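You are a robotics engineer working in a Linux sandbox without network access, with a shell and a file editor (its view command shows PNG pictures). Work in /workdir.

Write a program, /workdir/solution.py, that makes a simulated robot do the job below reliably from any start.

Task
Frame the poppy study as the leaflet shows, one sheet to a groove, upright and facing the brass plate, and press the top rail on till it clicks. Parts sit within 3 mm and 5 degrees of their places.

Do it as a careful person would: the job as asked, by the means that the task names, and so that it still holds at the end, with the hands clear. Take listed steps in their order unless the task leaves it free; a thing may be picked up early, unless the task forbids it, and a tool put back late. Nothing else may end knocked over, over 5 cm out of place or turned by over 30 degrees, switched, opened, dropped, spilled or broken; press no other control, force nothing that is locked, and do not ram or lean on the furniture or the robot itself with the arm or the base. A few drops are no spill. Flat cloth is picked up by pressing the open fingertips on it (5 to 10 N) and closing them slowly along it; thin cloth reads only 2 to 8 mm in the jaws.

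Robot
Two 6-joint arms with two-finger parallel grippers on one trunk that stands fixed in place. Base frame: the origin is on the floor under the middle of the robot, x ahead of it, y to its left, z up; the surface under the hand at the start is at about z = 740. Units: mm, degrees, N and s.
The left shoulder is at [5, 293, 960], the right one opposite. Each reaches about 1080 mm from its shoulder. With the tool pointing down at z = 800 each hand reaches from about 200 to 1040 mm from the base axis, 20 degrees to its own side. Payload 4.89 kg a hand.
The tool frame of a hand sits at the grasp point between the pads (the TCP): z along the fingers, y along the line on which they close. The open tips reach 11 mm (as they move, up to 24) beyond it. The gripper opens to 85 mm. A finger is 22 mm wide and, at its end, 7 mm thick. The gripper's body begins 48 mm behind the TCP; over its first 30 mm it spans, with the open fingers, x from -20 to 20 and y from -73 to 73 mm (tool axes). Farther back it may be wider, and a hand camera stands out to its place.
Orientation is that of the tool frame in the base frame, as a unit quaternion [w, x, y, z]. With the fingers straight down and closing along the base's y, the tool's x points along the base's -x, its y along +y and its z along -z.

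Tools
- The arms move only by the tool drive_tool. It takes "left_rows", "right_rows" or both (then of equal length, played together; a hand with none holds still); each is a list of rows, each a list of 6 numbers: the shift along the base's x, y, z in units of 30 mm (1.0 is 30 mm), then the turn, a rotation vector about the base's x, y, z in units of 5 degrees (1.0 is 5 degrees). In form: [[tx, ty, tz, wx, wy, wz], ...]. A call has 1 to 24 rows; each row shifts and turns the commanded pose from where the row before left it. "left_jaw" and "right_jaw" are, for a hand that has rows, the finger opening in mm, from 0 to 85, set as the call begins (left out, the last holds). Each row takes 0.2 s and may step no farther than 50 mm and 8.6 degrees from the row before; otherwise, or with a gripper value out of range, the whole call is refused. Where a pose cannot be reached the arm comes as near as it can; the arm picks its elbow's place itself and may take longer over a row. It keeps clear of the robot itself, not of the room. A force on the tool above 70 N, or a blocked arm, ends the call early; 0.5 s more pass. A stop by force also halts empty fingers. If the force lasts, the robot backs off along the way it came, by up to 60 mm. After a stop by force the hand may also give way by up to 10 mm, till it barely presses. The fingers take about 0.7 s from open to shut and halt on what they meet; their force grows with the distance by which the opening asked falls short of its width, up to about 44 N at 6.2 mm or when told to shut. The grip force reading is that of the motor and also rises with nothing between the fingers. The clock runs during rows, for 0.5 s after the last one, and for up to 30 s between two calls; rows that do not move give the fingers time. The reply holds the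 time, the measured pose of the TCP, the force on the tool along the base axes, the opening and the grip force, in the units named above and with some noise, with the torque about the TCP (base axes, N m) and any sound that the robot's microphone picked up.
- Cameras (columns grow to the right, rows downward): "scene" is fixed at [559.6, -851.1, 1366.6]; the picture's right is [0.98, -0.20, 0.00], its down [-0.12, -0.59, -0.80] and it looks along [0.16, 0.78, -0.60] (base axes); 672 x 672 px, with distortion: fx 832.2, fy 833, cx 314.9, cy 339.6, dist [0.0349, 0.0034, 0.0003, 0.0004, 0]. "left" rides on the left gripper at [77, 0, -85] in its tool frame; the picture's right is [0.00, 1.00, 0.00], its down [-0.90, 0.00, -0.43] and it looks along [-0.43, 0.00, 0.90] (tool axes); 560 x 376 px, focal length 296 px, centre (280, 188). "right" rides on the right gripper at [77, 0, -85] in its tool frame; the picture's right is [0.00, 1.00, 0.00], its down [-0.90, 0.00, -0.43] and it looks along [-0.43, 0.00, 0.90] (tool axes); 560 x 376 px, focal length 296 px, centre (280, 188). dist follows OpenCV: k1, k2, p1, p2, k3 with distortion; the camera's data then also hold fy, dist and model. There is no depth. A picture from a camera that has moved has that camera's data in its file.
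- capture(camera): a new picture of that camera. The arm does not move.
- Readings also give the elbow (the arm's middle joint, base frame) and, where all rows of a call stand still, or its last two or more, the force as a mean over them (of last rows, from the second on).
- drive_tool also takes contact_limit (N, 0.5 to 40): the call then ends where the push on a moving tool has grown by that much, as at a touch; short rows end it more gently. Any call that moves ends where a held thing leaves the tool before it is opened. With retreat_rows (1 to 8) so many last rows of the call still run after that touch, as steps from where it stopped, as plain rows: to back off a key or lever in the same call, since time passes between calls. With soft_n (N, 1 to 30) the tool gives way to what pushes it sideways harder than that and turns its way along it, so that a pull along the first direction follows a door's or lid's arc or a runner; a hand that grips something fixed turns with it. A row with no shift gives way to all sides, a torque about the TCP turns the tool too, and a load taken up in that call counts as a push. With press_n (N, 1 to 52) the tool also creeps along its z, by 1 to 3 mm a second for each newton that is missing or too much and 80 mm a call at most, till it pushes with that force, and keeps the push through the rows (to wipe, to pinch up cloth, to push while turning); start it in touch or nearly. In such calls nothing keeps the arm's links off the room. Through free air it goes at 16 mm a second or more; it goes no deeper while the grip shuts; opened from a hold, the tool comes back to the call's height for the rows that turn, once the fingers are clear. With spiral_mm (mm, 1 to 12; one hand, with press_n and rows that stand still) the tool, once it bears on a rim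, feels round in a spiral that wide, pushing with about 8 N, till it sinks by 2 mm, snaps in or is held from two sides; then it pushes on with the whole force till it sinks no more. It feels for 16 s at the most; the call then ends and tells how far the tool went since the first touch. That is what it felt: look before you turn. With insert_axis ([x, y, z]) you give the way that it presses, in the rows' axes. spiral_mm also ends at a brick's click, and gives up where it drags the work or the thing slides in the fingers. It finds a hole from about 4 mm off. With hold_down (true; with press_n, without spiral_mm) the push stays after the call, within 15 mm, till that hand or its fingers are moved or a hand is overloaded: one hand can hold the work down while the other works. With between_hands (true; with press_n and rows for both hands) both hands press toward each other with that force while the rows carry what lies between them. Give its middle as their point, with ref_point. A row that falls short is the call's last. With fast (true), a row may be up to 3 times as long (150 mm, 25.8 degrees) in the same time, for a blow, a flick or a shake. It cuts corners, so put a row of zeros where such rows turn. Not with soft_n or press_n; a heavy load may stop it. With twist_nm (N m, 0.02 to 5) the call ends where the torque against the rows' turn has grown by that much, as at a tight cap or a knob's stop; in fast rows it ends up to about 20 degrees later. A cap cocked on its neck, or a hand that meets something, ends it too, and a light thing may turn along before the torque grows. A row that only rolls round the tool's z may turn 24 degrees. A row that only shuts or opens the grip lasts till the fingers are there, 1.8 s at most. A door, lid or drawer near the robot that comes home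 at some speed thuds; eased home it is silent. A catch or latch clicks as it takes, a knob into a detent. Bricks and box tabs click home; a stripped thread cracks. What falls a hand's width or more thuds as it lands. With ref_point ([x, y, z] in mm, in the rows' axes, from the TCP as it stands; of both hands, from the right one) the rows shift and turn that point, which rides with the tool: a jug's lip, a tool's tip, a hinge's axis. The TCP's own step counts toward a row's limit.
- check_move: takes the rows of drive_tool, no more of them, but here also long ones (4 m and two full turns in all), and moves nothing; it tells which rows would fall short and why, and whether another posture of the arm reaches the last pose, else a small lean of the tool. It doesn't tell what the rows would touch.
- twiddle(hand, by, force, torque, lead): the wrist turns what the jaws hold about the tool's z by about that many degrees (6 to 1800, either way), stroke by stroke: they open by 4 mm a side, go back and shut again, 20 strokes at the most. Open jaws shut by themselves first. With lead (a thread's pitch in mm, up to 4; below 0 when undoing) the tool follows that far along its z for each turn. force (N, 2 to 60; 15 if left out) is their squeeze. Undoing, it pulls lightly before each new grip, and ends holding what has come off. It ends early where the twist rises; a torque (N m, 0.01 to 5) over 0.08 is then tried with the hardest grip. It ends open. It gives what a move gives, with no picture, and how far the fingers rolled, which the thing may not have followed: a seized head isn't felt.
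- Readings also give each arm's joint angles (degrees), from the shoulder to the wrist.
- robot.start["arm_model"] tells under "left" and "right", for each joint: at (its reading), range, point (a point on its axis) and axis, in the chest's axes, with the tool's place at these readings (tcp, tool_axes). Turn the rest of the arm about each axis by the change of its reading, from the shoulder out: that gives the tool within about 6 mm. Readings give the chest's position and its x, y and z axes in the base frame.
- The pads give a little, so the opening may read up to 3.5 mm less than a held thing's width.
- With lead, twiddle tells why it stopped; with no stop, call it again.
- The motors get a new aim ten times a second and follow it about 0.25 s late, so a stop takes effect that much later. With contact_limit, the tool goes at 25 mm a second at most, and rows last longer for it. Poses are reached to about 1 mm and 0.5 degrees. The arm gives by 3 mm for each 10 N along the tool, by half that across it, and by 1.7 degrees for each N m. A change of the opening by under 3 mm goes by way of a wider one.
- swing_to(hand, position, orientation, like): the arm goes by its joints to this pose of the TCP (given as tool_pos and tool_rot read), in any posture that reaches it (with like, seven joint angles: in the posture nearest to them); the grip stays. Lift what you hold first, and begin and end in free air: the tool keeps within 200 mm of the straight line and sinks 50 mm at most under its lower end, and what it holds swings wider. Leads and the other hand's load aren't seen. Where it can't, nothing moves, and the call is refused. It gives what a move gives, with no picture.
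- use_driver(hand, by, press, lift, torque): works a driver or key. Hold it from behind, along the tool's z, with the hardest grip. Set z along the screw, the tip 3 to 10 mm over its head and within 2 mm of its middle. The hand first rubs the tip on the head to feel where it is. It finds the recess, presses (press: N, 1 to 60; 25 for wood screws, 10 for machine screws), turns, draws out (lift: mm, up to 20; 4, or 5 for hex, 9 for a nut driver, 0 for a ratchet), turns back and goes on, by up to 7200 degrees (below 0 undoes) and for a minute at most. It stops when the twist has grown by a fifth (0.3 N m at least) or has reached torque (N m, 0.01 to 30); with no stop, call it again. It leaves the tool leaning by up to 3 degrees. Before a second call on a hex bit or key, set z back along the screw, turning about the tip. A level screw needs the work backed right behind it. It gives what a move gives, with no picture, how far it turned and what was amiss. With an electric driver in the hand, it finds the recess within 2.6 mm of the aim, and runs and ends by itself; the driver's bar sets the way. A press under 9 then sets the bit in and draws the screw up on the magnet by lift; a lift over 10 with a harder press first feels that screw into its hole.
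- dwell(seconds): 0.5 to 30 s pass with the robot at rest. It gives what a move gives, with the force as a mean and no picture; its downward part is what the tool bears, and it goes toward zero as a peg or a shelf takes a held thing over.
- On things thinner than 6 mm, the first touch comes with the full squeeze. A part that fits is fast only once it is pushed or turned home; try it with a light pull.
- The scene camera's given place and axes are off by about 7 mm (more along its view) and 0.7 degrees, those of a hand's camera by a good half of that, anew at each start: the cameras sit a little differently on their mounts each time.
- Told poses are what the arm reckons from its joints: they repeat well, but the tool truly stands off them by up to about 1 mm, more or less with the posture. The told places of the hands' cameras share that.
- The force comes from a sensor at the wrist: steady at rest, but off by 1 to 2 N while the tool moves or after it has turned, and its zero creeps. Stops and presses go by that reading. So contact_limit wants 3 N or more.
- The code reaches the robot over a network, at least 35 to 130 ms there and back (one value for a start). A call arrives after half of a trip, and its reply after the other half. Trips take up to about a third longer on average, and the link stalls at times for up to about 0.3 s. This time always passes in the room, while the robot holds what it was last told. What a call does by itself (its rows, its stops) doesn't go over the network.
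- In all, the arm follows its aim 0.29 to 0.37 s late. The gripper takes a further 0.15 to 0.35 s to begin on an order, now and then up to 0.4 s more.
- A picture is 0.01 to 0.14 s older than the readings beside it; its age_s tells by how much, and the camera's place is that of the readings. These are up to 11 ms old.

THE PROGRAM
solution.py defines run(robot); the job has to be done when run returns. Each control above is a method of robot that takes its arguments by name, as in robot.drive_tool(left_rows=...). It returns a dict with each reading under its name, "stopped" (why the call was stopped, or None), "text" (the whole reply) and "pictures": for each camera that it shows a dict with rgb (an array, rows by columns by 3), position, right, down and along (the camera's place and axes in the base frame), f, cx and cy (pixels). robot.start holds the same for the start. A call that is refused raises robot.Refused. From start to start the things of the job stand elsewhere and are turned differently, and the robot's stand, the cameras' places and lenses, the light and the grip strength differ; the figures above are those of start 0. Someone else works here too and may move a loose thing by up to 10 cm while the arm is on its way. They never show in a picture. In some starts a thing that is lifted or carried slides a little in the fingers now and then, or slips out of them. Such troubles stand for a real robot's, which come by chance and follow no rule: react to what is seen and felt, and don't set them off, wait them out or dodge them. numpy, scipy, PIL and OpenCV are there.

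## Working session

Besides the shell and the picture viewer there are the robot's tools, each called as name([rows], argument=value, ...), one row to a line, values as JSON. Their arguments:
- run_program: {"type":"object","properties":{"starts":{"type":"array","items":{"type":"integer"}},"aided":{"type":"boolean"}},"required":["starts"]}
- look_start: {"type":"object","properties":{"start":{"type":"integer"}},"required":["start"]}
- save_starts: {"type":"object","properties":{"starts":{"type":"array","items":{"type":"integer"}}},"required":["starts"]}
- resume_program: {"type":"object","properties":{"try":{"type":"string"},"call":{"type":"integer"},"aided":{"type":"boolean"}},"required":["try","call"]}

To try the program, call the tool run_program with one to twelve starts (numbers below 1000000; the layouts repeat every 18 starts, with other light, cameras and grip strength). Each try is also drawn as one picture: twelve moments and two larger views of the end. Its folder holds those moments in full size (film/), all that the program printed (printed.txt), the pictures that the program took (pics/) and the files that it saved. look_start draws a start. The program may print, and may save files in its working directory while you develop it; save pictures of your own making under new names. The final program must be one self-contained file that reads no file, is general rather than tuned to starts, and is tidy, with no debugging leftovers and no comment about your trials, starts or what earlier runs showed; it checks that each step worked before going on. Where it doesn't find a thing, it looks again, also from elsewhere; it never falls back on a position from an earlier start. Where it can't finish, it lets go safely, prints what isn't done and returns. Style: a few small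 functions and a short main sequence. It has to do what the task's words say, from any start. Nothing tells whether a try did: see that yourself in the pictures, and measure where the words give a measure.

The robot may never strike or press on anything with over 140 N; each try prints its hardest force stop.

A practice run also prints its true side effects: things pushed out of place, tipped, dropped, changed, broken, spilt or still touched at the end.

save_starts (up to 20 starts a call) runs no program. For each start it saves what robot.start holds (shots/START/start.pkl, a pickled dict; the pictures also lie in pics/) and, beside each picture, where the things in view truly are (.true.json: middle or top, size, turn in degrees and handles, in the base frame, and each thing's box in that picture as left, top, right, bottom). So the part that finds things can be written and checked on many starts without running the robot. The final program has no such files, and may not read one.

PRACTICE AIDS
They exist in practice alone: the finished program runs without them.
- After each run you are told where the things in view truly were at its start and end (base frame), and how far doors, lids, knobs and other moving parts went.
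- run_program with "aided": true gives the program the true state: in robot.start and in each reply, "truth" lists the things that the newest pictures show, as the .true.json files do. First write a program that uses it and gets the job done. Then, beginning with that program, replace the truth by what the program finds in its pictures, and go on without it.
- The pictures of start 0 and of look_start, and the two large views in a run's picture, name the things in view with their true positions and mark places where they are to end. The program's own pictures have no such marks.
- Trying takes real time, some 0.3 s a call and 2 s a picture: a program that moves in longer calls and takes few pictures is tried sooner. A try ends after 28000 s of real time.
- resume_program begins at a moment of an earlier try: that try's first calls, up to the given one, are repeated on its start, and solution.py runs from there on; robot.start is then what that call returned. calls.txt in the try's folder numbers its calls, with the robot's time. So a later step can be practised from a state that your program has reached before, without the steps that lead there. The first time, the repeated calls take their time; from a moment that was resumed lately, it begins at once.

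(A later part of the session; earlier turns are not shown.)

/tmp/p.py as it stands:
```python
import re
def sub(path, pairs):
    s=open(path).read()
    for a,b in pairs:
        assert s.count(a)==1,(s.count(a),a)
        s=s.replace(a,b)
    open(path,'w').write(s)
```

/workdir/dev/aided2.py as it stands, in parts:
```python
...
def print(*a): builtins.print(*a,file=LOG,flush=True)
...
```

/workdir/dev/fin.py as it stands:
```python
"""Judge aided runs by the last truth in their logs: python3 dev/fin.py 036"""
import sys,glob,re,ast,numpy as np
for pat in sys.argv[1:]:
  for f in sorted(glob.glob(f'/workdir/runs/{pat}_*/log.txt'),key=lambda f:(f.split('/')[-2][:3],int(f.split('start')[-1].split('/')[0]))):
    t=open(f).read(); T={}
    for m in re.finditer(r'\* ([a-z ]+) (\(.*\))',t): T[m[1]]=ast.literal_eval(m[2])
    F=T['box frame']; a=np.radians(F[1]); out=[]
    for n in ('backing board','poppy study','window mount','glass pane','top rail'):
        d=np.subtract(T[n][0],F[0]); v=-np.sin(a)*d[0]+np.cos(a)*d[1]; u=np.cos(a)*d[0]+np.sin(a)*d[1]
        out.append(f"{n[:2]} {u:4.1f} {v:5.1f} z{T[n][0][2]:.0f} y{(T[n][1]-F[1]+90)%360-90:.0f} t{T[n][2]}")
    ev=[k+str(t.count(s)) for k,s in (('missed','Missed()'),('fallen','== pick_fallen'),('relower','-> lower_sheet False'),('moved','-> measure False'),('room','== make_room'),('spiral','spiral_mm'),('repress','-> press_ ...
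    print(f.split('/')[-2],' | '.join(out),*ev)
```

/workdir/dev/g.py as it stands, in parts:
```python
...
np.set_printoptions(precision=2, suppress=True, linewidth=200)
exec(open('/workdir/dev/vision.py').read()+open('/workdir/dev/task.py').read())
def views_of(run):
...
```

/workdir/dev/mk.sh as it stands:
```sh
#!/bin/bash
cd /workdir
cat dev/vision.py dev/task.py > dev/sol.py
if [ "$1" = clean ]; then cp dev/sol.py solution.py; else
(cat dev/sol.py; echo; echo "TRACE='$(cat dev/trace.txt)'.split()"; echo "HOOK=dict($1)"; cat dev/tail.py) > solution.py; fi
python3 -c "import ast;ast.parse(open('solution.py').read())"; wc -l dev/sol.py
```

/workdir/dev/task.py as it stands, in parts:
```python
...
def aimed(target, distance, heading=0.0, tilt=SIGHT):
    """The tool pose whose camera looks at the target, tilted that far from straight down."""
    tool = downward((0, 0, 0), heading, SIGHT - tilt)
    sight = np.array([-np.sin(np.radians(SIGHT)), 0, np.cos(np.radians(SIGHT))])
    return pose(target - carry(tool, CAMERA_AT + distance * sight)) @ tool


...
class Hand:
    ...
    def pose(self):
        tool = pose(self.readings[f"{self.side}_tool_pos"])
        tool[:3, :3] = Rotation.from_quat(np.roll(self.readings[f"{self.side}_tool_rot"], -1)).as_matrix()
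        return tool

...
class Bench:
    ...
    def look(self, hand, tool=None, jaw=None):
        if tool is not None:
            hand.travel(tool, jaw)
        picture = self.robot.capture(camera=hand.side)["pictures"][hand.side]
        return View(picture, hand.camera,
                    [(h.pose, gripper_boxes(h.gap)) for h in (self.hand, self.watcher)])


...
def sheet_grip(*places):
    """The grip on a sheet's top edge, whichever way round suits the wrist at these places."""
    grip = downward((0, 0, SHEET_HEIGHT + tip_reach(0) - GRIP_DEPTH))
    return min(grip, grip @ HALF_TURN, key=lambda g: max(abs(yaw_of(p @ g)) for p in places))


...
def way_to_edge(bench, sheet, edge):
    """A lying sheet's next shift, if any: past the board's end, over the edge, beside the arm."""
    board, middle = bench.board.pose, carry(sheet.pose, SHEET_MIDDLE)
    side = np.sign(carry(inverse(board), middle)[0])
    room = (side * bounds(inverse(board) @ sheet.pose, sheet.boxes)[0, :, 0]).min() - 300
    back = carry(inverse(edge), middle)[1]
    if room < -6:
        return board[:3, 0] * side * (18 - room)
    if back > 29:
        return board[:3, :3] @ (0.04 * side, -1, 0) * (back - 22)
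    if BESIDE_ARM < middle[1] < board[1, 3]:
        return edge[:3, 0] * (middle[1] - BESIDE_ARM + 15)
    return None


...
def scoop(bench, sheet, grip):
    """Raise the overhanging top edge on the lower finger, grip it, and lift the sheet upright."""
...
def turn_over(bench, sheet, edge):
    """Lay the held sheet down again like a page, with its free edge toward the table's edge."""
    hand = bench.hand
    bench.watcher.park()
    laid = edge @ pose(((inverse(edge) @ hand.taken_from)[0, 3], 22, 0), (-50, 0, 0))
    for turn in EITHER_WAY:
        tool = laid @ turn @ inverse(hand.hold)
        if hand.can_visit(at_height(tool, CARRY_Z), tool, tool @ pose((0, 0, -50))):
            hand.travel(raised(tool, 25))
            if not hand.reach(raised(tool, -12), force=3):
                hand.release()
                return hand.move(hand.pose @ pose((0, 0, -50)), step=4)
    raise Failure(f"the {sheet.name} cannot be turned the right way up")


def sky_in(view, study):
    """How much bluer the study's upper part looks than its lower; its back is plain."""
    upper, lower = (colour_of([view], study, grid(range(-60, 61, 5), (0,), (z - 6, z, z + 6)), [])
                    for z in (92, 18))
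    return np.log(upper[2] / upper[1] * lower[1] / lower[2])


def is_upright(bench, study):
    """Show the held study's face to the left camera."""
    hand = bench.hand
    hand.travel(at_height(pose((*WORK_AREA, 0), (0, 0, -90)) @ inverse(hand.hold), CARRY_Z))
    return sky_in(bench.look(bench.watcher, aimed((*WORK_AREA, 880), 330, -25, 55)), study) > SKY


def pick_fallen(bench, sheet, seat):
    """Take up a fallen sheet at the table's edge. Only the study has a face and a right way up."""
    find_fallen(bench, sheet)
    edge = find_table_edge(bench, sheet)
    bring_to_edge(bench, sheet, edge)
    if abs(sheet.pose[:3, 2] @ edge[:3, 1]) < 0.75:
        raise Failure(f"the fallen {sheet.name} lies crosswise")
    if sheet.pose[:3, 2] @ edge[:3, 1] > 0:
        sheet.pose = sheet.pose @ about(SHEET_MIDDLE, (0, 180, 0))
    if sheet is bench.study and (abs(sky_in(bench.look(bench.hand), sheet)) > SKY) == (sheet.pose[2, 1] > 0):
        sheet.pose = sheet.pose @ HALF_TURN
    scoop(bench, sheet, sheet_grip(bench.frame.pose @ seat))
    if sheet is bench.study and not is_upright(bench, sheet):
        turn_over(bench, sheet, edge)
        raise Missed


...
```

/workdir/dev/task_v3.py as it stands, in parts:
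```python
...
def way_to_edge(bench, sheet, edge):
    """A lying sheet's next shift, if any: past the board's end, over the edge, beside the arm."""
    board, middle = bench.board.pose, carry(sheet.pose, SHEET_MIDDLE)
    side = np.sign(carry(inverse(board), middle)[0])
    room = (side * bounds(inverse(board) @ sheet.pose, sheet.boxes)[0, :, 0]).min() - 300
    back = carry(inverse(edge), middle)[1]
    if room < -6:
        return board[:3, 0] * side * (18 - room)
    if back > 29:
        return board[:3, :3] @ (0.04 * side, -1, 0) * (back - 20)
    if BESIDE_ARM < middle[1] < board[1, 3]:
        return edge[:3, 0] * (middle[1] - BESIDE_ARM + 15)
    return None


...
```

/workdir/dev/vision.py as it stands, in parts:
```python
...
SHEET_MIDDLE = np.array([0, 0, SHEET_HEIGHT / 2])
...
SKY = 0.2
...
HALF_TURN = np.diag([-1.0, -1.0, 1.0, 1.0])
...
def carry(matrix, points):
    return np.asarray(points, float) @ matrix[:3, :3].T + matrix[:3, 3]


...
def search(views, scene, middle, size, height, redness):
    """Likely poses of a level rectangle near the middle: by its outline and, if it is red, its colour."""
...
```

```bash
cd /workdir && python3 dev/fin.py 038; for s in 38 45; do echo ---- $s; grep -n "==\|!!\|sky\|best_fit.*poppy\|\* poppy" runs/038_start$s/log.txt | sed -n '/pick_fallen/,$p' | cut -c1-170 | head -130; done
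```

```text
038_start38 ba -0.2  13.0 z830 y0 t0 | po 194.5 -253.6 z2 y204 t90 | wi 204.6  26.6 z803 y1 t0 | gl -204.6 -84.6 z803 y0 t0 | to -223.5 -146.9 z757 y171 t0 missed6 fallen3 reboard3
038_start45 ba -0.0  13.0 z830 y0 t0 | po -453.0 280.0 z742 y183 t90 | wi -193.0  38.0 z803 y180 t0 | gl 217.0 149.0 z803 y180 t0 | to 72.0 218.0 z757 y10 t0 fallen1 reboard4
038_start48 ba  0.5  13.0 z830 y0 t0 | po  0.1   4.0 z830 y0 t0 | wi -0.2  -5.0 z830 y0 t0 | gl  0.5 -13.0 z830 y0 t0 | to  0.0   0.0 z896 y0 t0 spiral1
038_start53 ba  0.5  13.6 z830 y0 t0 | po  1.2   3.4 z830 y0 t0 | wi  0.3  -5.1 z830 y0 t0 | gl  1.4 -13.1 z830 y0 t0 | to  0.0   0.0 z896 y181 t0 relower1 spiral1
---- 38
186: == pick_fallen poppy study
187:  == find_fallen poppy study
192:   best_fit [25, 26] 78 0.84 poppy study mid[ 730.71 -517.32  781.82] x[-0.01 -0.99 -0.14] top[-0.97 -0.02  0.22]
193:  == find_table_edge poppy study
201:  == slide poppy study
208:         * poppy study ([733.0, -519.0, 768.0], -91.0, 90, [766.0, 770.0])
210:         * poppy study ([732.0, -614.0, 767.0], -90.0, 90, [765.0, 770.0])
213:         * poppy study ([735.0, -675.0, 746.0], -88.0, 90, [740.0, 753.0])
215:         * poppy study ([735.0, -674.0, 746.0], -88.0, 90, [740.0, 753.0])
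217:  == find_fallen poppy study
223:   best_fit [30, 31] 78 1.00 poppy study mid[ 733.78 -674.27  746.55] x[ 0.04 -1.   -0.04] top[-1.   -0.04  0.02]
224:  == slide poppy study
230:         * poppy study ([736.0, -675.0, 746.0], -87.0, 90, [740.0, 753.0])
232:         * poppy study ([739.0, -691.0, 742.0], -85.0, 90, [740.0, 744.0])
235:  == find_fallen poppy study
241:   best_fit [32, 33] 78 1.00 poppy study mid[ 737.83 -691.54  741.28] x[ 0.08 -1.   -0.01] top[-1.   -0.08  0.01]
242:  == slide poppy study
248:         * poppy study ([737.0, -691.0, 742.0], -85.0, 90, [740.0, 744.0])
250:         * poppy study ([645.0, -694.0, 742.0], -85.0, 90, [740.0, 744.0])
252:         * poppy study ([571.0, -696.0, 742.0], -84.0, 90, [740.0, 744.0])
255:  == find_fallen poppy study
261:   best_fit [34, 35] 78 0.99 poppy study mid[ 569.51 -696.09  741.36] x[ 0.1  -1.    0.01] top[-0.99 -0.1  -0.06]
262:  == slide poppy study
268:         * poppy study ([571.0, -697.0, 742.0], -84.0, 90, [740.0, 744.0])
270:         * poppy study ([572.0, -720.0, 742.0], -84.0, 90, [740.0, 744.0])
273:  == find_fallen poppy study
279:   best_fit [36, 37] 78 0.99 poppy study mid[ 570.5  -720.42  741.21] x[ 0.11 -0.99  0.01] top[-0.99 -0.11 -0.06]
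283:  sky 38 -0.70
284:  == scoop poppy study
288:         * poppy study ([612.0, -763.0, 742.0], -84.0, 90, [740.0, 744.0])
292:   !! scoop Missed()
293:  !! pick_fallen Missed()
295: == pick_from_stand poppy study
303:  best_fit [39, 40] 9 0.50 poppy study mid[ 678.75 -486.52  801.94] yaw -91.12 tilt[0.2  0.03]
304:  == find_board
313: == pick_fallen poppy study
314:  == find_fallen poppy study
319:   best_fit [43, 44] 78 0.99 poppy study mid[ 610.72 -763.62  742.46] x[ 0.1  -0.99 -0.01] top[-0.99 -0.11  0.01]
320:  == find_table_edge poppy study
328:  == slide poppy study
334:         * poppy study ([611.0, -764.0, 742.0], -84.0, 90, [740.0, 744.0])
336:         * poppy study ([568.0, -765.0, 742.0], -84.0, 90, [740.0, 744.0])
339:  == find_fallen poppy study
345:   best_fit [48, 49] 78 0.98 poppy study mid[ 567.39 -765.7   741.35] x[ 0.11 -0.99  0.01] top[-0.99 -0.11  0.02]
349:  sky 50 -0.71
350:  == scoop poppy study
356:         * poppy study ([573.0, -764.0, 758.0], -83.0, 107, [740.0, 775.0])
358:         * poppy study ([585.0, -762.0, 768.0], -83.0, 119, [740.0, 796.0])
360:         * poppy study ([582.0, -763.0, 861.0], -83.0, 123, [829.0, 893.0])
362:         * poppy study ([624.0, -760.0, 972.0], -83.0, 179, [917.0, 1028.0])
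363:  == is_upright poppy study
365:         * poppy study ([623.0, -393.0, 750.0], 24.0, 90, [748.0, 752.0])
366:   !! is_upright Missed()
367:  !! pick_fallen Missed()
369: == pick_from_stand poppy study
376:  best_fit [51, 52] 9 0.42 poppy study mid[ 678.29 -503.91  802.27] yaw -91.24 tilt[0.11 0.02]
377:  == find_board
386: == pick_fallen poppy study
387:  == find_fallen poppy study
392:   best_fit [55, 56] 78 1.00 poppy study mid[ 621.44 -394.15  748.63] x[-0.92 -0.4   0.01] top[-0.4   0.92  0.02]
393:  == find_table_edge poppy study
401:  == slide poppy study
407:         * poppy study ([622.0, -392.0, 750.0], 24.0, 90, [748.0, 752.0])
409:         * poppy study ([622.0, -422.0, 750.0], 24.0, 90, [748.0, 752.0])
411:         * poppy study ([621.0, -422.0, 750.0], 24.0, 90, [748.0, 752.0])
416:  == find_fallen poppy study
422:   best_fit [60, 61] 78 0.96 poppy study mid[ 620.01 -421.61  748.54] x[-0.91 -0.41 -0.01] top[-0.41  0.91  0.  ]
423:  == slide poppy study
429:         * poppy study ([621.0, -420.0, 750.0], 24.0, 90, [748.0, 752.0])
431:         * poppy study ([621.0, -422.0, 750.0], 24.0, 90, [748.0, 752.0])
433:         * poppy study ([620.0, -423.0, 750.0], 24.0, 90, [748.0, 752.0])
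438:  == find_fallen poppy study
444:   best_fit [62, 63] 78 0.97 poppy study mid[ 618.96 -422.54  749.03] x[-0.91 -0.41 -0.  ] top[-0.41  0.91  0.  ]
445:  == slide poppy study
451:         * poppy study ([620.0, -421.0, 750.0], 24.0, 90, [748.0, 752.0])
453:         * poppy study ([619.0, -423.0, 750.0], 25.0, 90, [748.0, 752.0])
458:  == find_fallen poppy study
464:   best_fit [64, 65] 78 0.97 poppy study mid[ 617.59 -423.36  749.33] x[-0.91 -0.42 -0.  ] top[-0.42  0.91  0.  ]
465:  == slide poppy study
471:         * poppy study ([619.0, -422.0, 750.0], 25.0, 90, [748.0, 752.0])
473:         * poppy study ([618.0, -424.0, 750.0], 25.0, 90, [748.0, 752.0])
478:  == find_fallen poppy study
484:   best_fit [66, 67] 78 0.97 poppy study mid[ 616.39 -424.21  748.94] x[-0.9  -0.43 -0.  ] top[-0.43  0.9   0.  ]
485:  == slide poppy study
491:         * poppy study ([617.0, -423.0, 750.0], 25.0, 90, [748.0, 752.0])
493:         * poppy study ([617.0, -425.0, 750.0], 26.0, 90, [748.0, 752.0])
495:         * poppy study ([616.0, -426.0, 750.0], 26.0, 90, [748.0, 752.0])
499:  == find_fallen poppy study
505:   best_fit [68, 69] 78 0.96 poppy study mid[ 614.89 -425.16  749.01] x[-0.9  -0.44 -0.  ] top[-0.44  0.9   0.  ]
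506:  == slide poppy study
512:         * poppy study ([615.0, -424.0, 750.0], 26.0, 90, [748.0, 752.0])
514:         * poppy study ([615.0, -427.0, 750.0], 26.0, 90, [748.0, 752.0])
516:         * poppy study ([610.0, -431.0, 750.0], 30.0, 90, [748.0, 752.0])
520:  == find_fallen poppy study
526:   best_fit [70, 71] 78 0.98 poppy study mid[ 608.58 -429.62  748.24] x[-0.87 -0.49 -0.01] top[-0.49  0.87  0.  ]
527:  == slide poppy study
533:         * poppy study ([608.0, -428.0, 751.0], 30.0, 88, [741.0, 761.0])
537:         * poppy study ([604.0, -439.0, 751.0], 34.0, 86, [738.0, 764.0])
542:         * poppy study ([579.0, -490.0, 748.0], 54.0, 83, [731.0, 765.0])
545:         * poppy study ([510.0, -500.0, 2.0], 113.0, 90, [0.0, 4.0])
548:  == find_fallen poppy study
554:   best_fit [72, 73] 78 0.75 poppy study mid[ 714.15 -548.47  805.64] x[-0.02 -1.    0.04] top[-1.    0.02 -0.07]
557:   best_fit [73, 74] 78 0.76 poppy study mid[ 647.81 -535.63  754.43] x[-0.02 -1.    0.  ] top[-0.99  0.02 -0.12]
560:   best_fit [74, 75] 78 0.77 poppy study mid[ 647.63 -534.19  755.53] x[ 0.   -0.99 -0.11] top[-0.99  0.01 -0.14]
563:   best_fit [75, 76] 78 0.61 poppy study mid[ 720.56 -543.59  790.82] x[ 0.   -1.   -0.09] top[-0.98 -0.02  0.21]
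566:   best_fit [76, 77] 78 0.75 poppy study mid[ 637.98 -541.46  783.48] x[-0.   -1.   -0.03] top[-1.   -0.    0.08]
567:   !! find_fallen Failure('the poppy study is not to be seen')
568:  !! pick_fallen Failure('the poppy study is not to be seen')
569: !! frame_sheet Failure('the poppy study is not to be seen')
---- 45
159: == pick_fallen poppy study
160:  == find_fallen poppy study
165:   best_fit [21, 22] 78 0.98 poppy study mid[ 702.44 -462.29  767.97] x[ 0.01 -1.   -0.01] top[-1.   -0.01 -0.02]
166:  == find_table_edge poppy study
174:  == slide poppy study
180:         * poppy study ([703.0, -464.0, 768.0], -90.0, 90, [766.0, 770.0])
182:         * poppy study ([703.0, -559.0, 768.0], -90.0, 90, [766.0, 770.0])
184:         * poppy study ([706.0, -621.0, 746.0], -87.0, 90, [740.0, 753.0])
187:  == find_fallen poppy study
193:   best_fit [26, 27] 78 1.00 poppy study mid[ 705.55 -621.13  746.85] x[ 0.06 -1.   -0.05] top[-1.   -0.06  0.02]
194:  == slide poppy study
200:         * poppy study ([707.0, -622.0, 746.0], -86.0, 90, [740.0, 753.0])
202:         * poppy study ([707.0, -637.0, 742.0], -87.0, 90, [740.0, 744.0])
204:         * poppy study ([707.0, -635.0, 742.0], -87.0, 90, [740.0, 744.0])
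206:  == find_fallen poppy study
212:   best_fit [28, 29] 78 1.00 poppy study mid[ 706.14 -635.18  742.37] x[ 0.05 -1.   -0.  ] top[-1.   -0.05  0.02]
213:  == slide poppy study
219:         * poppy study ([706.0, -635.0, 742.0], -87.0, 90, [740.0, 744.0])
221:         * poppy study ([611.0, -641.0, 742.0], -86.0, 90, [740.0, 744.0])
223:         * poppy study ([518.0, -646.0, 742.0], -86.0, 90, [740.0, 744.0])
226:  == find_fallen poppy study
232:   best_fit [30, 31] 78 0.99 poppy study mid[ 517.38 -646.33  744.28] x[ 0.06 -1.    0.01] top[-1.   -0.06  0.04]
233:  == slide poppy study
239:         * poppy study ([518.0, -647.0, 742.0], -87.0, 90, [740.0, 744.0])
241:         * poppy study ([517.0, -721.0, 742.0], -87.0, 90, [740.0, 744.0])
244:  == find_fallen poppy study
250:   best_fit [32, 33] 78 0.99 poppy study mid[ 516.29 -721.14  743.22] x[ 0.06 -1.    0.  ] top[-1.   -0.06 -0.06]
252:  !! colour_of Failure('the poppy study is hidden')
253:  !! sky_in Failure('the poppy study is hidden')
254:  !! pick_fallen Failure('the poppy study is hidden')
255: !! frame_sheet Failure('the poppy study is hidden')
```

```bash
cd /workdir && python3 - <<'E'
import glob,re
n=0
for f in sorted(glob.glob('runs/*/log.txt')):
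    t=open(f).read().split('\n'); hook=any('HOOK' in l for l in t)
    if not hook: n+=1
    for i,l in enumerate(t):
        if 'STOP' in l and 'force on the tool' not in l:
            # previous grasp
            j=max([k for k in range(i) if re.search(r"'right_jaw': 0\b",t[k])] or [0])
            print(f.split('/')[1],'HOOK' if hook else 'nat ',t[j].strip()[:48],'|',l.strip()[:50],l[l.index('STOP'):][:40],'|',t[i+1].strip()[:70])
print(n)
E
```

```text
009_start18 nat  #27 40.8 r [743.3, -22.7, 853.7] -89.0 F [-0.1,  | #28 42.9 r [744.0, -23.2, 955.2] -89.0 F [0.7, 0.0 STOP  the held thing left the tool; the  | * backing board ([743.0, -23.0, 803.0], -89.0, 0, [748.0, 858.0])
010_start21 nat  #58 98.4 r [636.9, -453.3, 854.8] -89.8 F [0.4,  | #59 101.7 r [636.8, -453.6, 1034.8] -89.8 F [0.0,  STOP  the held thing left the tool; the  | * poppy study ([577.0, -455.0, 756.0], -90.0, 104, [741.0, 772.0])
010_start28 nat  #161 256.2 r [571.5, -249.5, 770.8] -93.4 F [-0. | #162 259.2 r [571.2, -249.1, 941.1] -93.4 F [0.1,  STOP  the held thing left the tool; the  | * top rail ([577.0, -252.0, 757.0], -96.0, 0, [748.0, 767.0])
010_start31 nat  #89 144.3 r [747.2, -455.4, 853.7] -90.0 F [0.1, | #90 146.3 r [747.6, -456.1, 955.3] -90.0 F [-0.2,  STOP  the held thing left the tool; the  | * window mount ([753.0, -455.0, 803.0], -90.0, 7, [748.0, 858.0])
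010_start31 nat  #102 166.3 r [747.4, -455.5, 853.6] -90.2 F [0.2 | #103 168.8 r [747.7, -456.0, 997.6] -90.2 F [0.8,  STOP  the held thing left the tool; the  | * window mount ([750.0, -453.0, 803.0], -90.0, 4, [748.0, 858.0])
011_start21 nat  #78 139.8 r [747.0, -454.2, 853.8] -89.4 F [0.0, | #79 141.8 r [747.1, -454.3, 946.1] -89.4 F [0.0, - STOP  the held thing left the tool; the  | * window mount ([748.0, -455.0, 803.0], -89.0, 0, [748.0, 858.0])
011_start35 nat  #55 92.8 r [645.3, -560.3, 853.7] -88.5 F [0.2,  | #56 94.8 r [645.5, -560.8, 944.4] -88.5 F [0.2, -0 STOP  the held thing left the tool; the  | * poppy study ([645.0, -560.0, 803.0], -89.0, 0, [748.0, 858.0])
011_start35 nat  #66 112.3 r [644.8, -560.0, 854.3] -88.2 F [0.4, | #67 114.3 r [645.2, -560.5, 949.3] -88.2 F [0.4, - STOP  the held thing left the tool; the  | * poppy study ([643.0, -561.0, 803.0], -88.0, 2, [748.0, 858.0])
011_start35 nat  #175 296.0 r [535.5, -436.6, 767.4] -96.4 F [-0. | #176 297.9 r [535.1, -437.1, 865.1] -96.4 F [0.1,  STOP  the held thing left the tool; the  | * top rail ([538.0, -435.0, 755.0], 83.0, 9, [740.0, 770.0])
011_start35 nat  #198 333.7 r [535.8, -434.5, 771.2] -96.6 F [0.2 | #386 622.5 r [692.3, -331.4, 1118.0] -0.1 F [0.3,  STOP  the held thing left the tool; the  | * top rail ([693.0, -446.0, 770.0], 164.0, 90, [748.0, 792.0])
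028_start43 HOOK #145 240.6 r [612.0, -182.2, 770.8] -69.8 F [0.4 | #160 264.5 r [772.2, -251.5, 909.1] 90.0 F [0.4, 0 STOP  it sank and bears again, or is hel | * poppy study ([776.0, -251.0, 830.0], -90.0, 0, [775.0, 885.0])
028_start44 HOOK #145 245.1 r [563.6, -326.4, 772.0] -78.1 F [-0. | #146 247.1 r [563.3, -326.7, 874.8] -78.1 F [-0.4, STOP  the held thing left the tool; the  | * top rail ([565.0, -325.0, 757.0], -78.0, 0, [748.0, 767.0])
028_start44 HOOK #168 278.7 r [565.9, -325.8, 770.8] -77.7 F [0.2 | #183 302.6 r [724.3, -308.1, 908.5] -89.6 F [1.0,  STOP  it sank and bears again, or is hel | * window mount ([721.0, -308.0, 830.0], -90.0, 0, [775.0, 885.0])
028_start45 HOOK #145 248.8 r [579.3, -196.0, 771.3] -79.7 F [-0. | #160 271.1 r [797.8, -268.2, 909.3] -90.2 F [0.3,  STOP  it sank and bears again, or is hel | * box frame ([798.0, -268.0, 822.0], 90.0, 0, [748.0, 896.0])
028_start52 HOOK #52 90.6 r [645.3, -443.2, 854.0] -88.5 F [0.8,  | #53 92.8 r [644.9, -443.3, 959.6] -88.5 F [0.7, -1 STOP  the held thing left the tool; the  | * poppy study ([642.0, -442.0, 803.0], -88.0, 4, [748.0, 858.0])
028_start52 HOOK #90 158.7 r [755.4, -440.1, 853.3] -88.4 F [0.0, | #91 160.8 r [756.2, -440.8, 949.6] -88.4 F [1.4, - STOP  the held thing left the tool; the  | * window mount ([752.0, -438.0, 803.0], -88.0, 3, [748.0, 858.0])
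028_start52 HOOK #128 226.7 r [635.5, -33.0, 854.0] -88.9 F [-1.1 | #129 228.7 r [636.0, -33.4, 950.2] -88.9 F [-0.8,  STOP  the held thing left the tool; the  | * glass pane ([630.0, -32.0, 803.0], -89.0, 5, [748.0, 858.0])
028_start52 HOOK #178 308.9 r [605.3, -238.2, 771.2] -88.5 F [-0. | #193 332.8 r [725.0, -235.5, 913.5] -88.7 F [0.8,  STOP  it sank and bears again, or is hel | * box frame ([725.0, -235.0, 822.0], -89.0, 0, [748.0, 896.0])
029_start42 HOOK #25 41.3 r [739.6, -27.9, 854.1] -88.4 F [-0.3,  | #59 80.0 r [905.7, -160.7, 786.5] 4.6 F [-0.9, 0.5 STOP  the arm was blocked (forearm on so | * box frame ([725.0, -221.0, 822.0], -87.0, 0, [748.0, 897.0])
031_start37 HOOK #25 41.6 r [730.5, 8.7, 854.4] -84.7 F [0.5, -0. | #26 43.8 r [731.2, 8.4, 965.8] -84.7 F [0.2, -0.4, STOP  the held thing left the tool; the  | * glass pane ([618.0, -1.0, 803.0], -85.0, 2, [748.0, 858.0])
033_start41 HOOK #205 379.1 r [648.0, -1.9, 854.1] 88.5 F [-1.1,  | #234 424.0 r [715.5, -70.2, 789.1] -0.6 F [-0.1, - STOP  the held thing left the tool; the  | * glass pane ([717.0, -3.0, 762.0], -91.0, 77, [748.0, 776.0])
033_start41 HOOK #205 379.1 r [648.0, -1.9, 854.1] 88.5 F [-1.1,  | #269 499.1 r [721.4, 75.0, 774.7] 0.3 F [-0.8, 0.3 STOP  the held thing left the tool; the  | * glass pane ([722.0, 144.0, 746.0], -90.0, 90, [740.0, 752.0])
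033_start41 HOOK #205 379.1 r [648.0, -1.9, 854.1] 88.5 F [-1.1,  | #281 519.6 r [722.6, 89.7, 773.8] 0.6 F [-0.4, 1.4 STOP  the held thing left the tool; the  | * glass pane ([722.0, 160.0, 746.0], -89.0, 90, [740.0, 751.0])
033_start42 HOOK #189 355.7 r [629.8, -31.2, 852.9] -87.7 F [-0.1 | #235 436.3 r [719.2, -6.2, 793.7] 1.0 F [-1.4, 2.5 STOP  the held thing left the tool; the  | * glass pane ([701.0, 63.0, 763.0], -90.0, 78, [750.0, 776.0])
034_start41 HOOK #220 402.0 r [607.5, -63.6, 771.0] -92.3 F [0.1, | #234 423.9 r [722.2, -257.7, 908.8] -14.6 F [0.3,  STOP  it sank and bears again, or is hel | * top rail ([704.0, -253.0, 896.0], 165.0, 0, [886.0, 905.0])
036_start39 HOOK #232 394.0 r [485.5, -719.0, 796.3] 94.6 F [1.3, | #234 399.0 r [577.9, -711.9, 1035.4] 94.5 F [1.9,  STOP  the held thing left the tool; the  | * poppy study ([655.0, -702.0, 742.0], -85.0, 90, [740.0, 744.0])
036_start39 HOOK #385 655.5 r [585.4, -264.7, 770.7] -61.1 F [0.7 | #399 679.0 r [722.1, -250.6, 908.6] -90.4 F [0.2,  STOP  it sank and bears again, or is hel | * top rail ([722.0, -250.0, 896.0], -90.0, 0, [886.0, 905.0])
037_start48 HOOK #269 506.3 r [531.4, -724.4, 795.3] -86.0 F [0.4 | #273 513.9 r [683.4, -520.3, 1033.0] -86.3 F [-1.6 STOP  the held thing left the tool; the  | * window mount ([698.0, -692.0, 741.0], -86.0, 90, [740.0, 743.0])
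038_start38 HOOK #194 354.6 r [532.4, -769.1, 797.0] -83.4 F [1.7 | #197 363.7 r [655.9, -359.4, 1035.2] 55.5 F [7.1,  STOP  the held thing left the tool; the  | * poppy study ([623.0, -393.0, 750.0], 24.0, 90, [748.0, 752.0])
038_start48 HOOK #157 266.1 r [596.6, -249.7, 769.9] -74.0 F [0.1 | #171 292.3 r [775.3, -234.6, 918.2] -88.1 F [0.1,  STOP  it sank and bears again, or is hel | * box frame ([776.0, -235.0, 822.0], -88.0, 0, [748.0, 896.0])
038_start53 HOOK #173 307.0 r [535.8, -436.7, 767.5] -96.4 F [0.6 | #187 332.2 r [706.9, -384.3, 907.9] -14.3 F [1.0,  STOP  it sank and bears again, or is hel | * box frame ([706.0, -384.0, 822.0], -15.0, 0, [748.0, 896.0])
50
```

```bash
cd /workdir && cat > /tmp/e.py <<'E'
exec(open('/tmp/p.py').read())
sub('/workdir/dev/task.py',[
("    if back > 29:","    if back > 26:"),
("(back - 22)","(back - 20)"),
('''    if sheet is bench.study and (abs(sky_in(bench.look(bench.hand), sheet)) > SKY) == (sheet.pose[2, 1] > 0):
        sheet.pose = sheet.pose @ HALF_TURN
    scoop(bench, sheet, sheet_grip(bench.frame.pose @ seat))
''','''    if sheet is bench.study and lies_face_up(bench, sheet) == (sheet.pose[2, 1] > 0):
        sheet.pose = sheet.pose @ HALF_TURN
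    scoop(bench, sheet, pose((0, 0, -6)) @ sheet_grip(bench.frame.pose @ seat))
'''),
('''def is_upright(bench, study):''','''def lies_face_up(bench, study):
    view = bench.look(bench.hand, aimed(carry(study.pose, SHEET_MIDDLE), 400, tilt=8))
    return abs(sky_in(view, study)) > SKY


def is_upright(bench, study):'''),
("[0, 3], 22, 0), (-50","[0, 3], 28, 0), (-50"),
])
E
python3 /tmp/e.py; dev/mk.sh "poppy=1"; grep -n "sky\|turn_over\|is_upright\|lower_sheet\|spiral" runs/038_start48/log.txt runs/038_start53/log.txt | cut -c1-200
```

```text
1095 dev/sol.py
runs/038_start48/log.txt:68: == lower_sheet backing board
runs/038_start48/log.txt:111: -> lower_sheet True
runs/038_start48/log.txt:156: == lower_sheet poppy study
runs/038_start48/log.txt:200: -> lower_sheet True
runs/038_start48/log.txt:225: == lower_sheet window mount
runs/038_start48/log.txt:270: -> lower_sheet True
runs/038_start48/log.txt:295: == lower_sheet glass pane
runs/038_start48/log.txt:337: -> lower_sheet True
runs/038_start48/log.txt:419:  #171 292.3 r [775.3, -234.6, 918.2] -88.1 F [0.1, 0.0, 1.2] gap 44.2 28.3 {'press_n': 10, 'spiral_mm': 4} STOP  it sank and bears again, or is held from two ['the right 
runs/038_start53/log.txt:70: == lower_sheet backing board
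runs/038_start53/log.txt:113: -> lower_sheet True
runs/038_start53/log.txt:159: == lower_sheet poppy study
runs/038_start53/log.txt:202: -> lower_sheet True
runs/038_start53/log.txt:229: == lower_sheet window mount
runs/038_start53/log.txt:271: -> lower_sheet True
runs/038_start53/log.txt:298: == lower_sheet glass pane
runs/038_start53/log.txt:336: -> lower_sheet False
runs/038_start53/log.txt:350: == lower_sheet glass pane
runs/038_start53/log.txt:392: -> lower_sheet True
runs/038_start53/log.txt:475:  #187 332.2 r [706.9, -384.3, 907.9] -14.3 F [1.0, -0.6, 1.4] gap 44.0 26.1 {'press_n': 10, 'spiral_mm': 4} STOP  it sank and bears again, or is held from two ['the right
```

run_program(starts=[38,45,41,47], aided=true)

```text
start 38: the program ran to its end; ended at 302 s after 161 calls; force stops 0; side effects: none; picture: runs/039_start38/film.png
truly, at the start (base frame, mm): box frame middle [767.0, -309.0, 822.0], turned -91.0 degrees; glass pane middle [686.0, -103.0, 803.0], turned -91.0 degrees; window mount middle [793.0, -514.0, 803.0], turned -91.0 degrees; poppy study middle [679.0, -513.0, 803.0], turned -91.0 degrees; backing board middle [796.0, -104.0, 803.0], turned -91.0 degrees; top rail middle [624.0, -83.0, 757.0], turned 79.0 degrees; framing board middle [727.0, -308.0, 753.0], turned -91.0 degrees
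truly, at the end (base frame, mm): box frame middle [767.0, -309.0, 822.0], turned -91.0 degrees; glass pane middle [686.0, -103.0, 803.0], turned -91.0 degrees; window mount middle [789.0, -515.0, 803.0], turned -90.0 degrees; poppy study middle [623.0, -719.0, 742.0], turned 92.0 degrees; backing board middle [781.0, -309.0, 830.0], turned -91.0 degrees; top rail middle [624.0, -83.0, 757.0], turned 79.0 degrees; orange duster middle [899.0, -839.0, 755.0], its own corners [[918.0, -813.0, 741.0], [929.0, -897.0, 741.0], [859.0, -790.0, 741.0], [843.0, -728.0, 741.0]], 35% lying open; red duster middle [719.0, -1003.0, 754.0], its own corners [[802.0, -942.0, 741.0], [799.0, -1056.0, 741.0], [728.0, -1117.0, 741.0], [598.0, -973.0, 741.0]], 42% lying open; yellow painting shirt middle [721.0, 335.0, 764.0], its own corners (two of the hem, then the upper outer ends) [[697.0, 362.0, 741.0], [684.0, 315.0, 742.0], [746.0, 244.0, 741.0], [626.0, 413.0, 743.0]], the middle of its top edge [724.0, 376.0, 741.0], 25% lying open
Stopped: the right hand cannot get to [ 690. -716.  990.]. Not fitted: poppy study, window mount, glass pane, top rail.
A hand could not be withdrawn.

start 45: the program ran to its end; ended at 292 s after 156 calls; force stops 0; side effects: none; picture: runs/039_start45/film.png
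truly, at the start (base frame, mm): box frame middle [797.0, -268.0, 822.0], turned 90.0 degrees; glass pane middle [648.0, -51.0, 803.0], turned -90.0 degrees; window mount middle [763.0, -461.0, 803.0], turned -90.0 degrees; poppy study middle [649.0, -461.0, 803.0], turned -90.0 degrees; backing board middle [758.0, -51.0, 803.0], turned -90.0 degrees; top rail middle [579.0, -196.0, 757.0], turned 100.0 degrees; framing board middle [693.0, -256.0, 753.0], turned -90.0 degrees
truly, at the end (base frame, mm): box frame middle [797.0, -268.0, 822.0], turned 90.0 degrees; glass pane middle [648.0, -51.0, 803.0], turned -90.0 degrees; window mount middle [765.0, -461.0, 803.0], turned -90.0 degrees; poppy study middle [532.0, -719.0, 742.0], turned -89.0 degrees; backing board middle [784.0, -268.0, 830.0], turned 90.0 degrees; top rail middle [579.0, -196.0, 757.0], turned 100.0 degrees; yellow painting shirt middle [671.0, 385.0, 764.0], its own corners (two of the hem, then the upper outer ends) [[647.0, 412.0, 741.0], [634.0, 364.0, 742.0], [696.0, 294.0, 741.0], [576.0, 463.0, 743.0]], the middle of its top edge [674.0, 426.0, 741.0], 25% lying open; red duster middle [669.0, -953.0, 754.0], its own corners [[752.0, -892.0, 741.0], [749.0, -1006.0, 741.0], [678.0, -1067.0, 741.0], [548.0, -923.0, 741.0]], 42% lying open
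Stopped: the poppy study is hidden. Not fitted: poppy study, window mount, glass pane, top rail.

start 41: the program ran to its end; ended at 292 s after 150 calls; force stops 0; side effects: none; picture: runs/039_start41/film.png
truly, at the start (base frame, mm): box frame middle [704.0, -253.0, 822.0], turned 165.0 degrees; glass pane middle [647.0, -3.0, 803.0], turned -91.0 degrees; window mount middle [750.0, -415.0, 803.0], turned -91.0 degrees; poppy study middle [637.0, -413.0, 803.0], turned -91.0 degrees; backing board middle [757.0, -5.0, 803.0], turned -91.0 degrees; top rail middle [607.0, -45.0, 757.0], turned 88.0 degrees
truly, at the end (base frame, mm): box frame middle [704.0, -253.0, 822.0], turned 165.0 degrees; glass pane middle [647.0, -3.0, 803.0], turned -91.0 degrees; window mount middle [747.0, -416.0, 803.0], turned -90.0 degrees; poppy study middle [533.0, -719.0, 742.0], turned -86.0 degrees; backing board middle [700.0, -266.0, 830.0], turned 165.0 degrees; red duster middle [669.0, -903.0, 754.0], its own corners [[752.0, -842.0, 741.0], [749.0, -956.0, 741.0], [678.0, -1017.0, 741.0], [548.0, -873.0, 741.0]], 42% lying open
Stopped: the poppy study is hidden. Not fitted: poppy study, window mount, glass pane, top rail.

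start 47: the program ran to its end; ended at 629 s after 363 calls; force stops 0; side effects: none; picture: runs/039_start47/film.png
truly, at the start (base frame, mm): box frame middle [703.0, -281.0, 822.0], turned -173.0 degrees; glass pane middle [645.0, -69.0, 803.0], turned -89.0 degrees; window mount middle [765.0, -477.0, 803.0], turned -89.0 degrees; poppy study middle [651.0, -479.0, 803.0], turned -89.0 degrees; backing board middle [755.0, -67.0, 803.0], turned -89.0 degrees; top rail middle [553.0, -111.0, 756.0], turned 93.0 degrees; framing board middle [693.0, -273.0, 753.0], turned -89.0 degrees
truly, at the end (base frame, mm): box frame middle [703.0, -281.0, 822.0], turned -173.0 degrees; glass pane middle [702.0, -267.0, 830.0], turned -173.0 degrees; window mount middle [703.0, -277.0, 830.0], turned -173.0 degrees; poppy study middle [704.0, -285.0, 830.0], turned -173.0 degrees; top rail middle [703.0, -281.0, 896.0], turned -173.0 degrees; framing board middle [693.0, -273.0, 753.0], turned -89.0 degrees; frame leaflet middle [992.0, -372.0, 873.0], turned -99.0 degrees
The study is framed and the top rail has clicked on.
```

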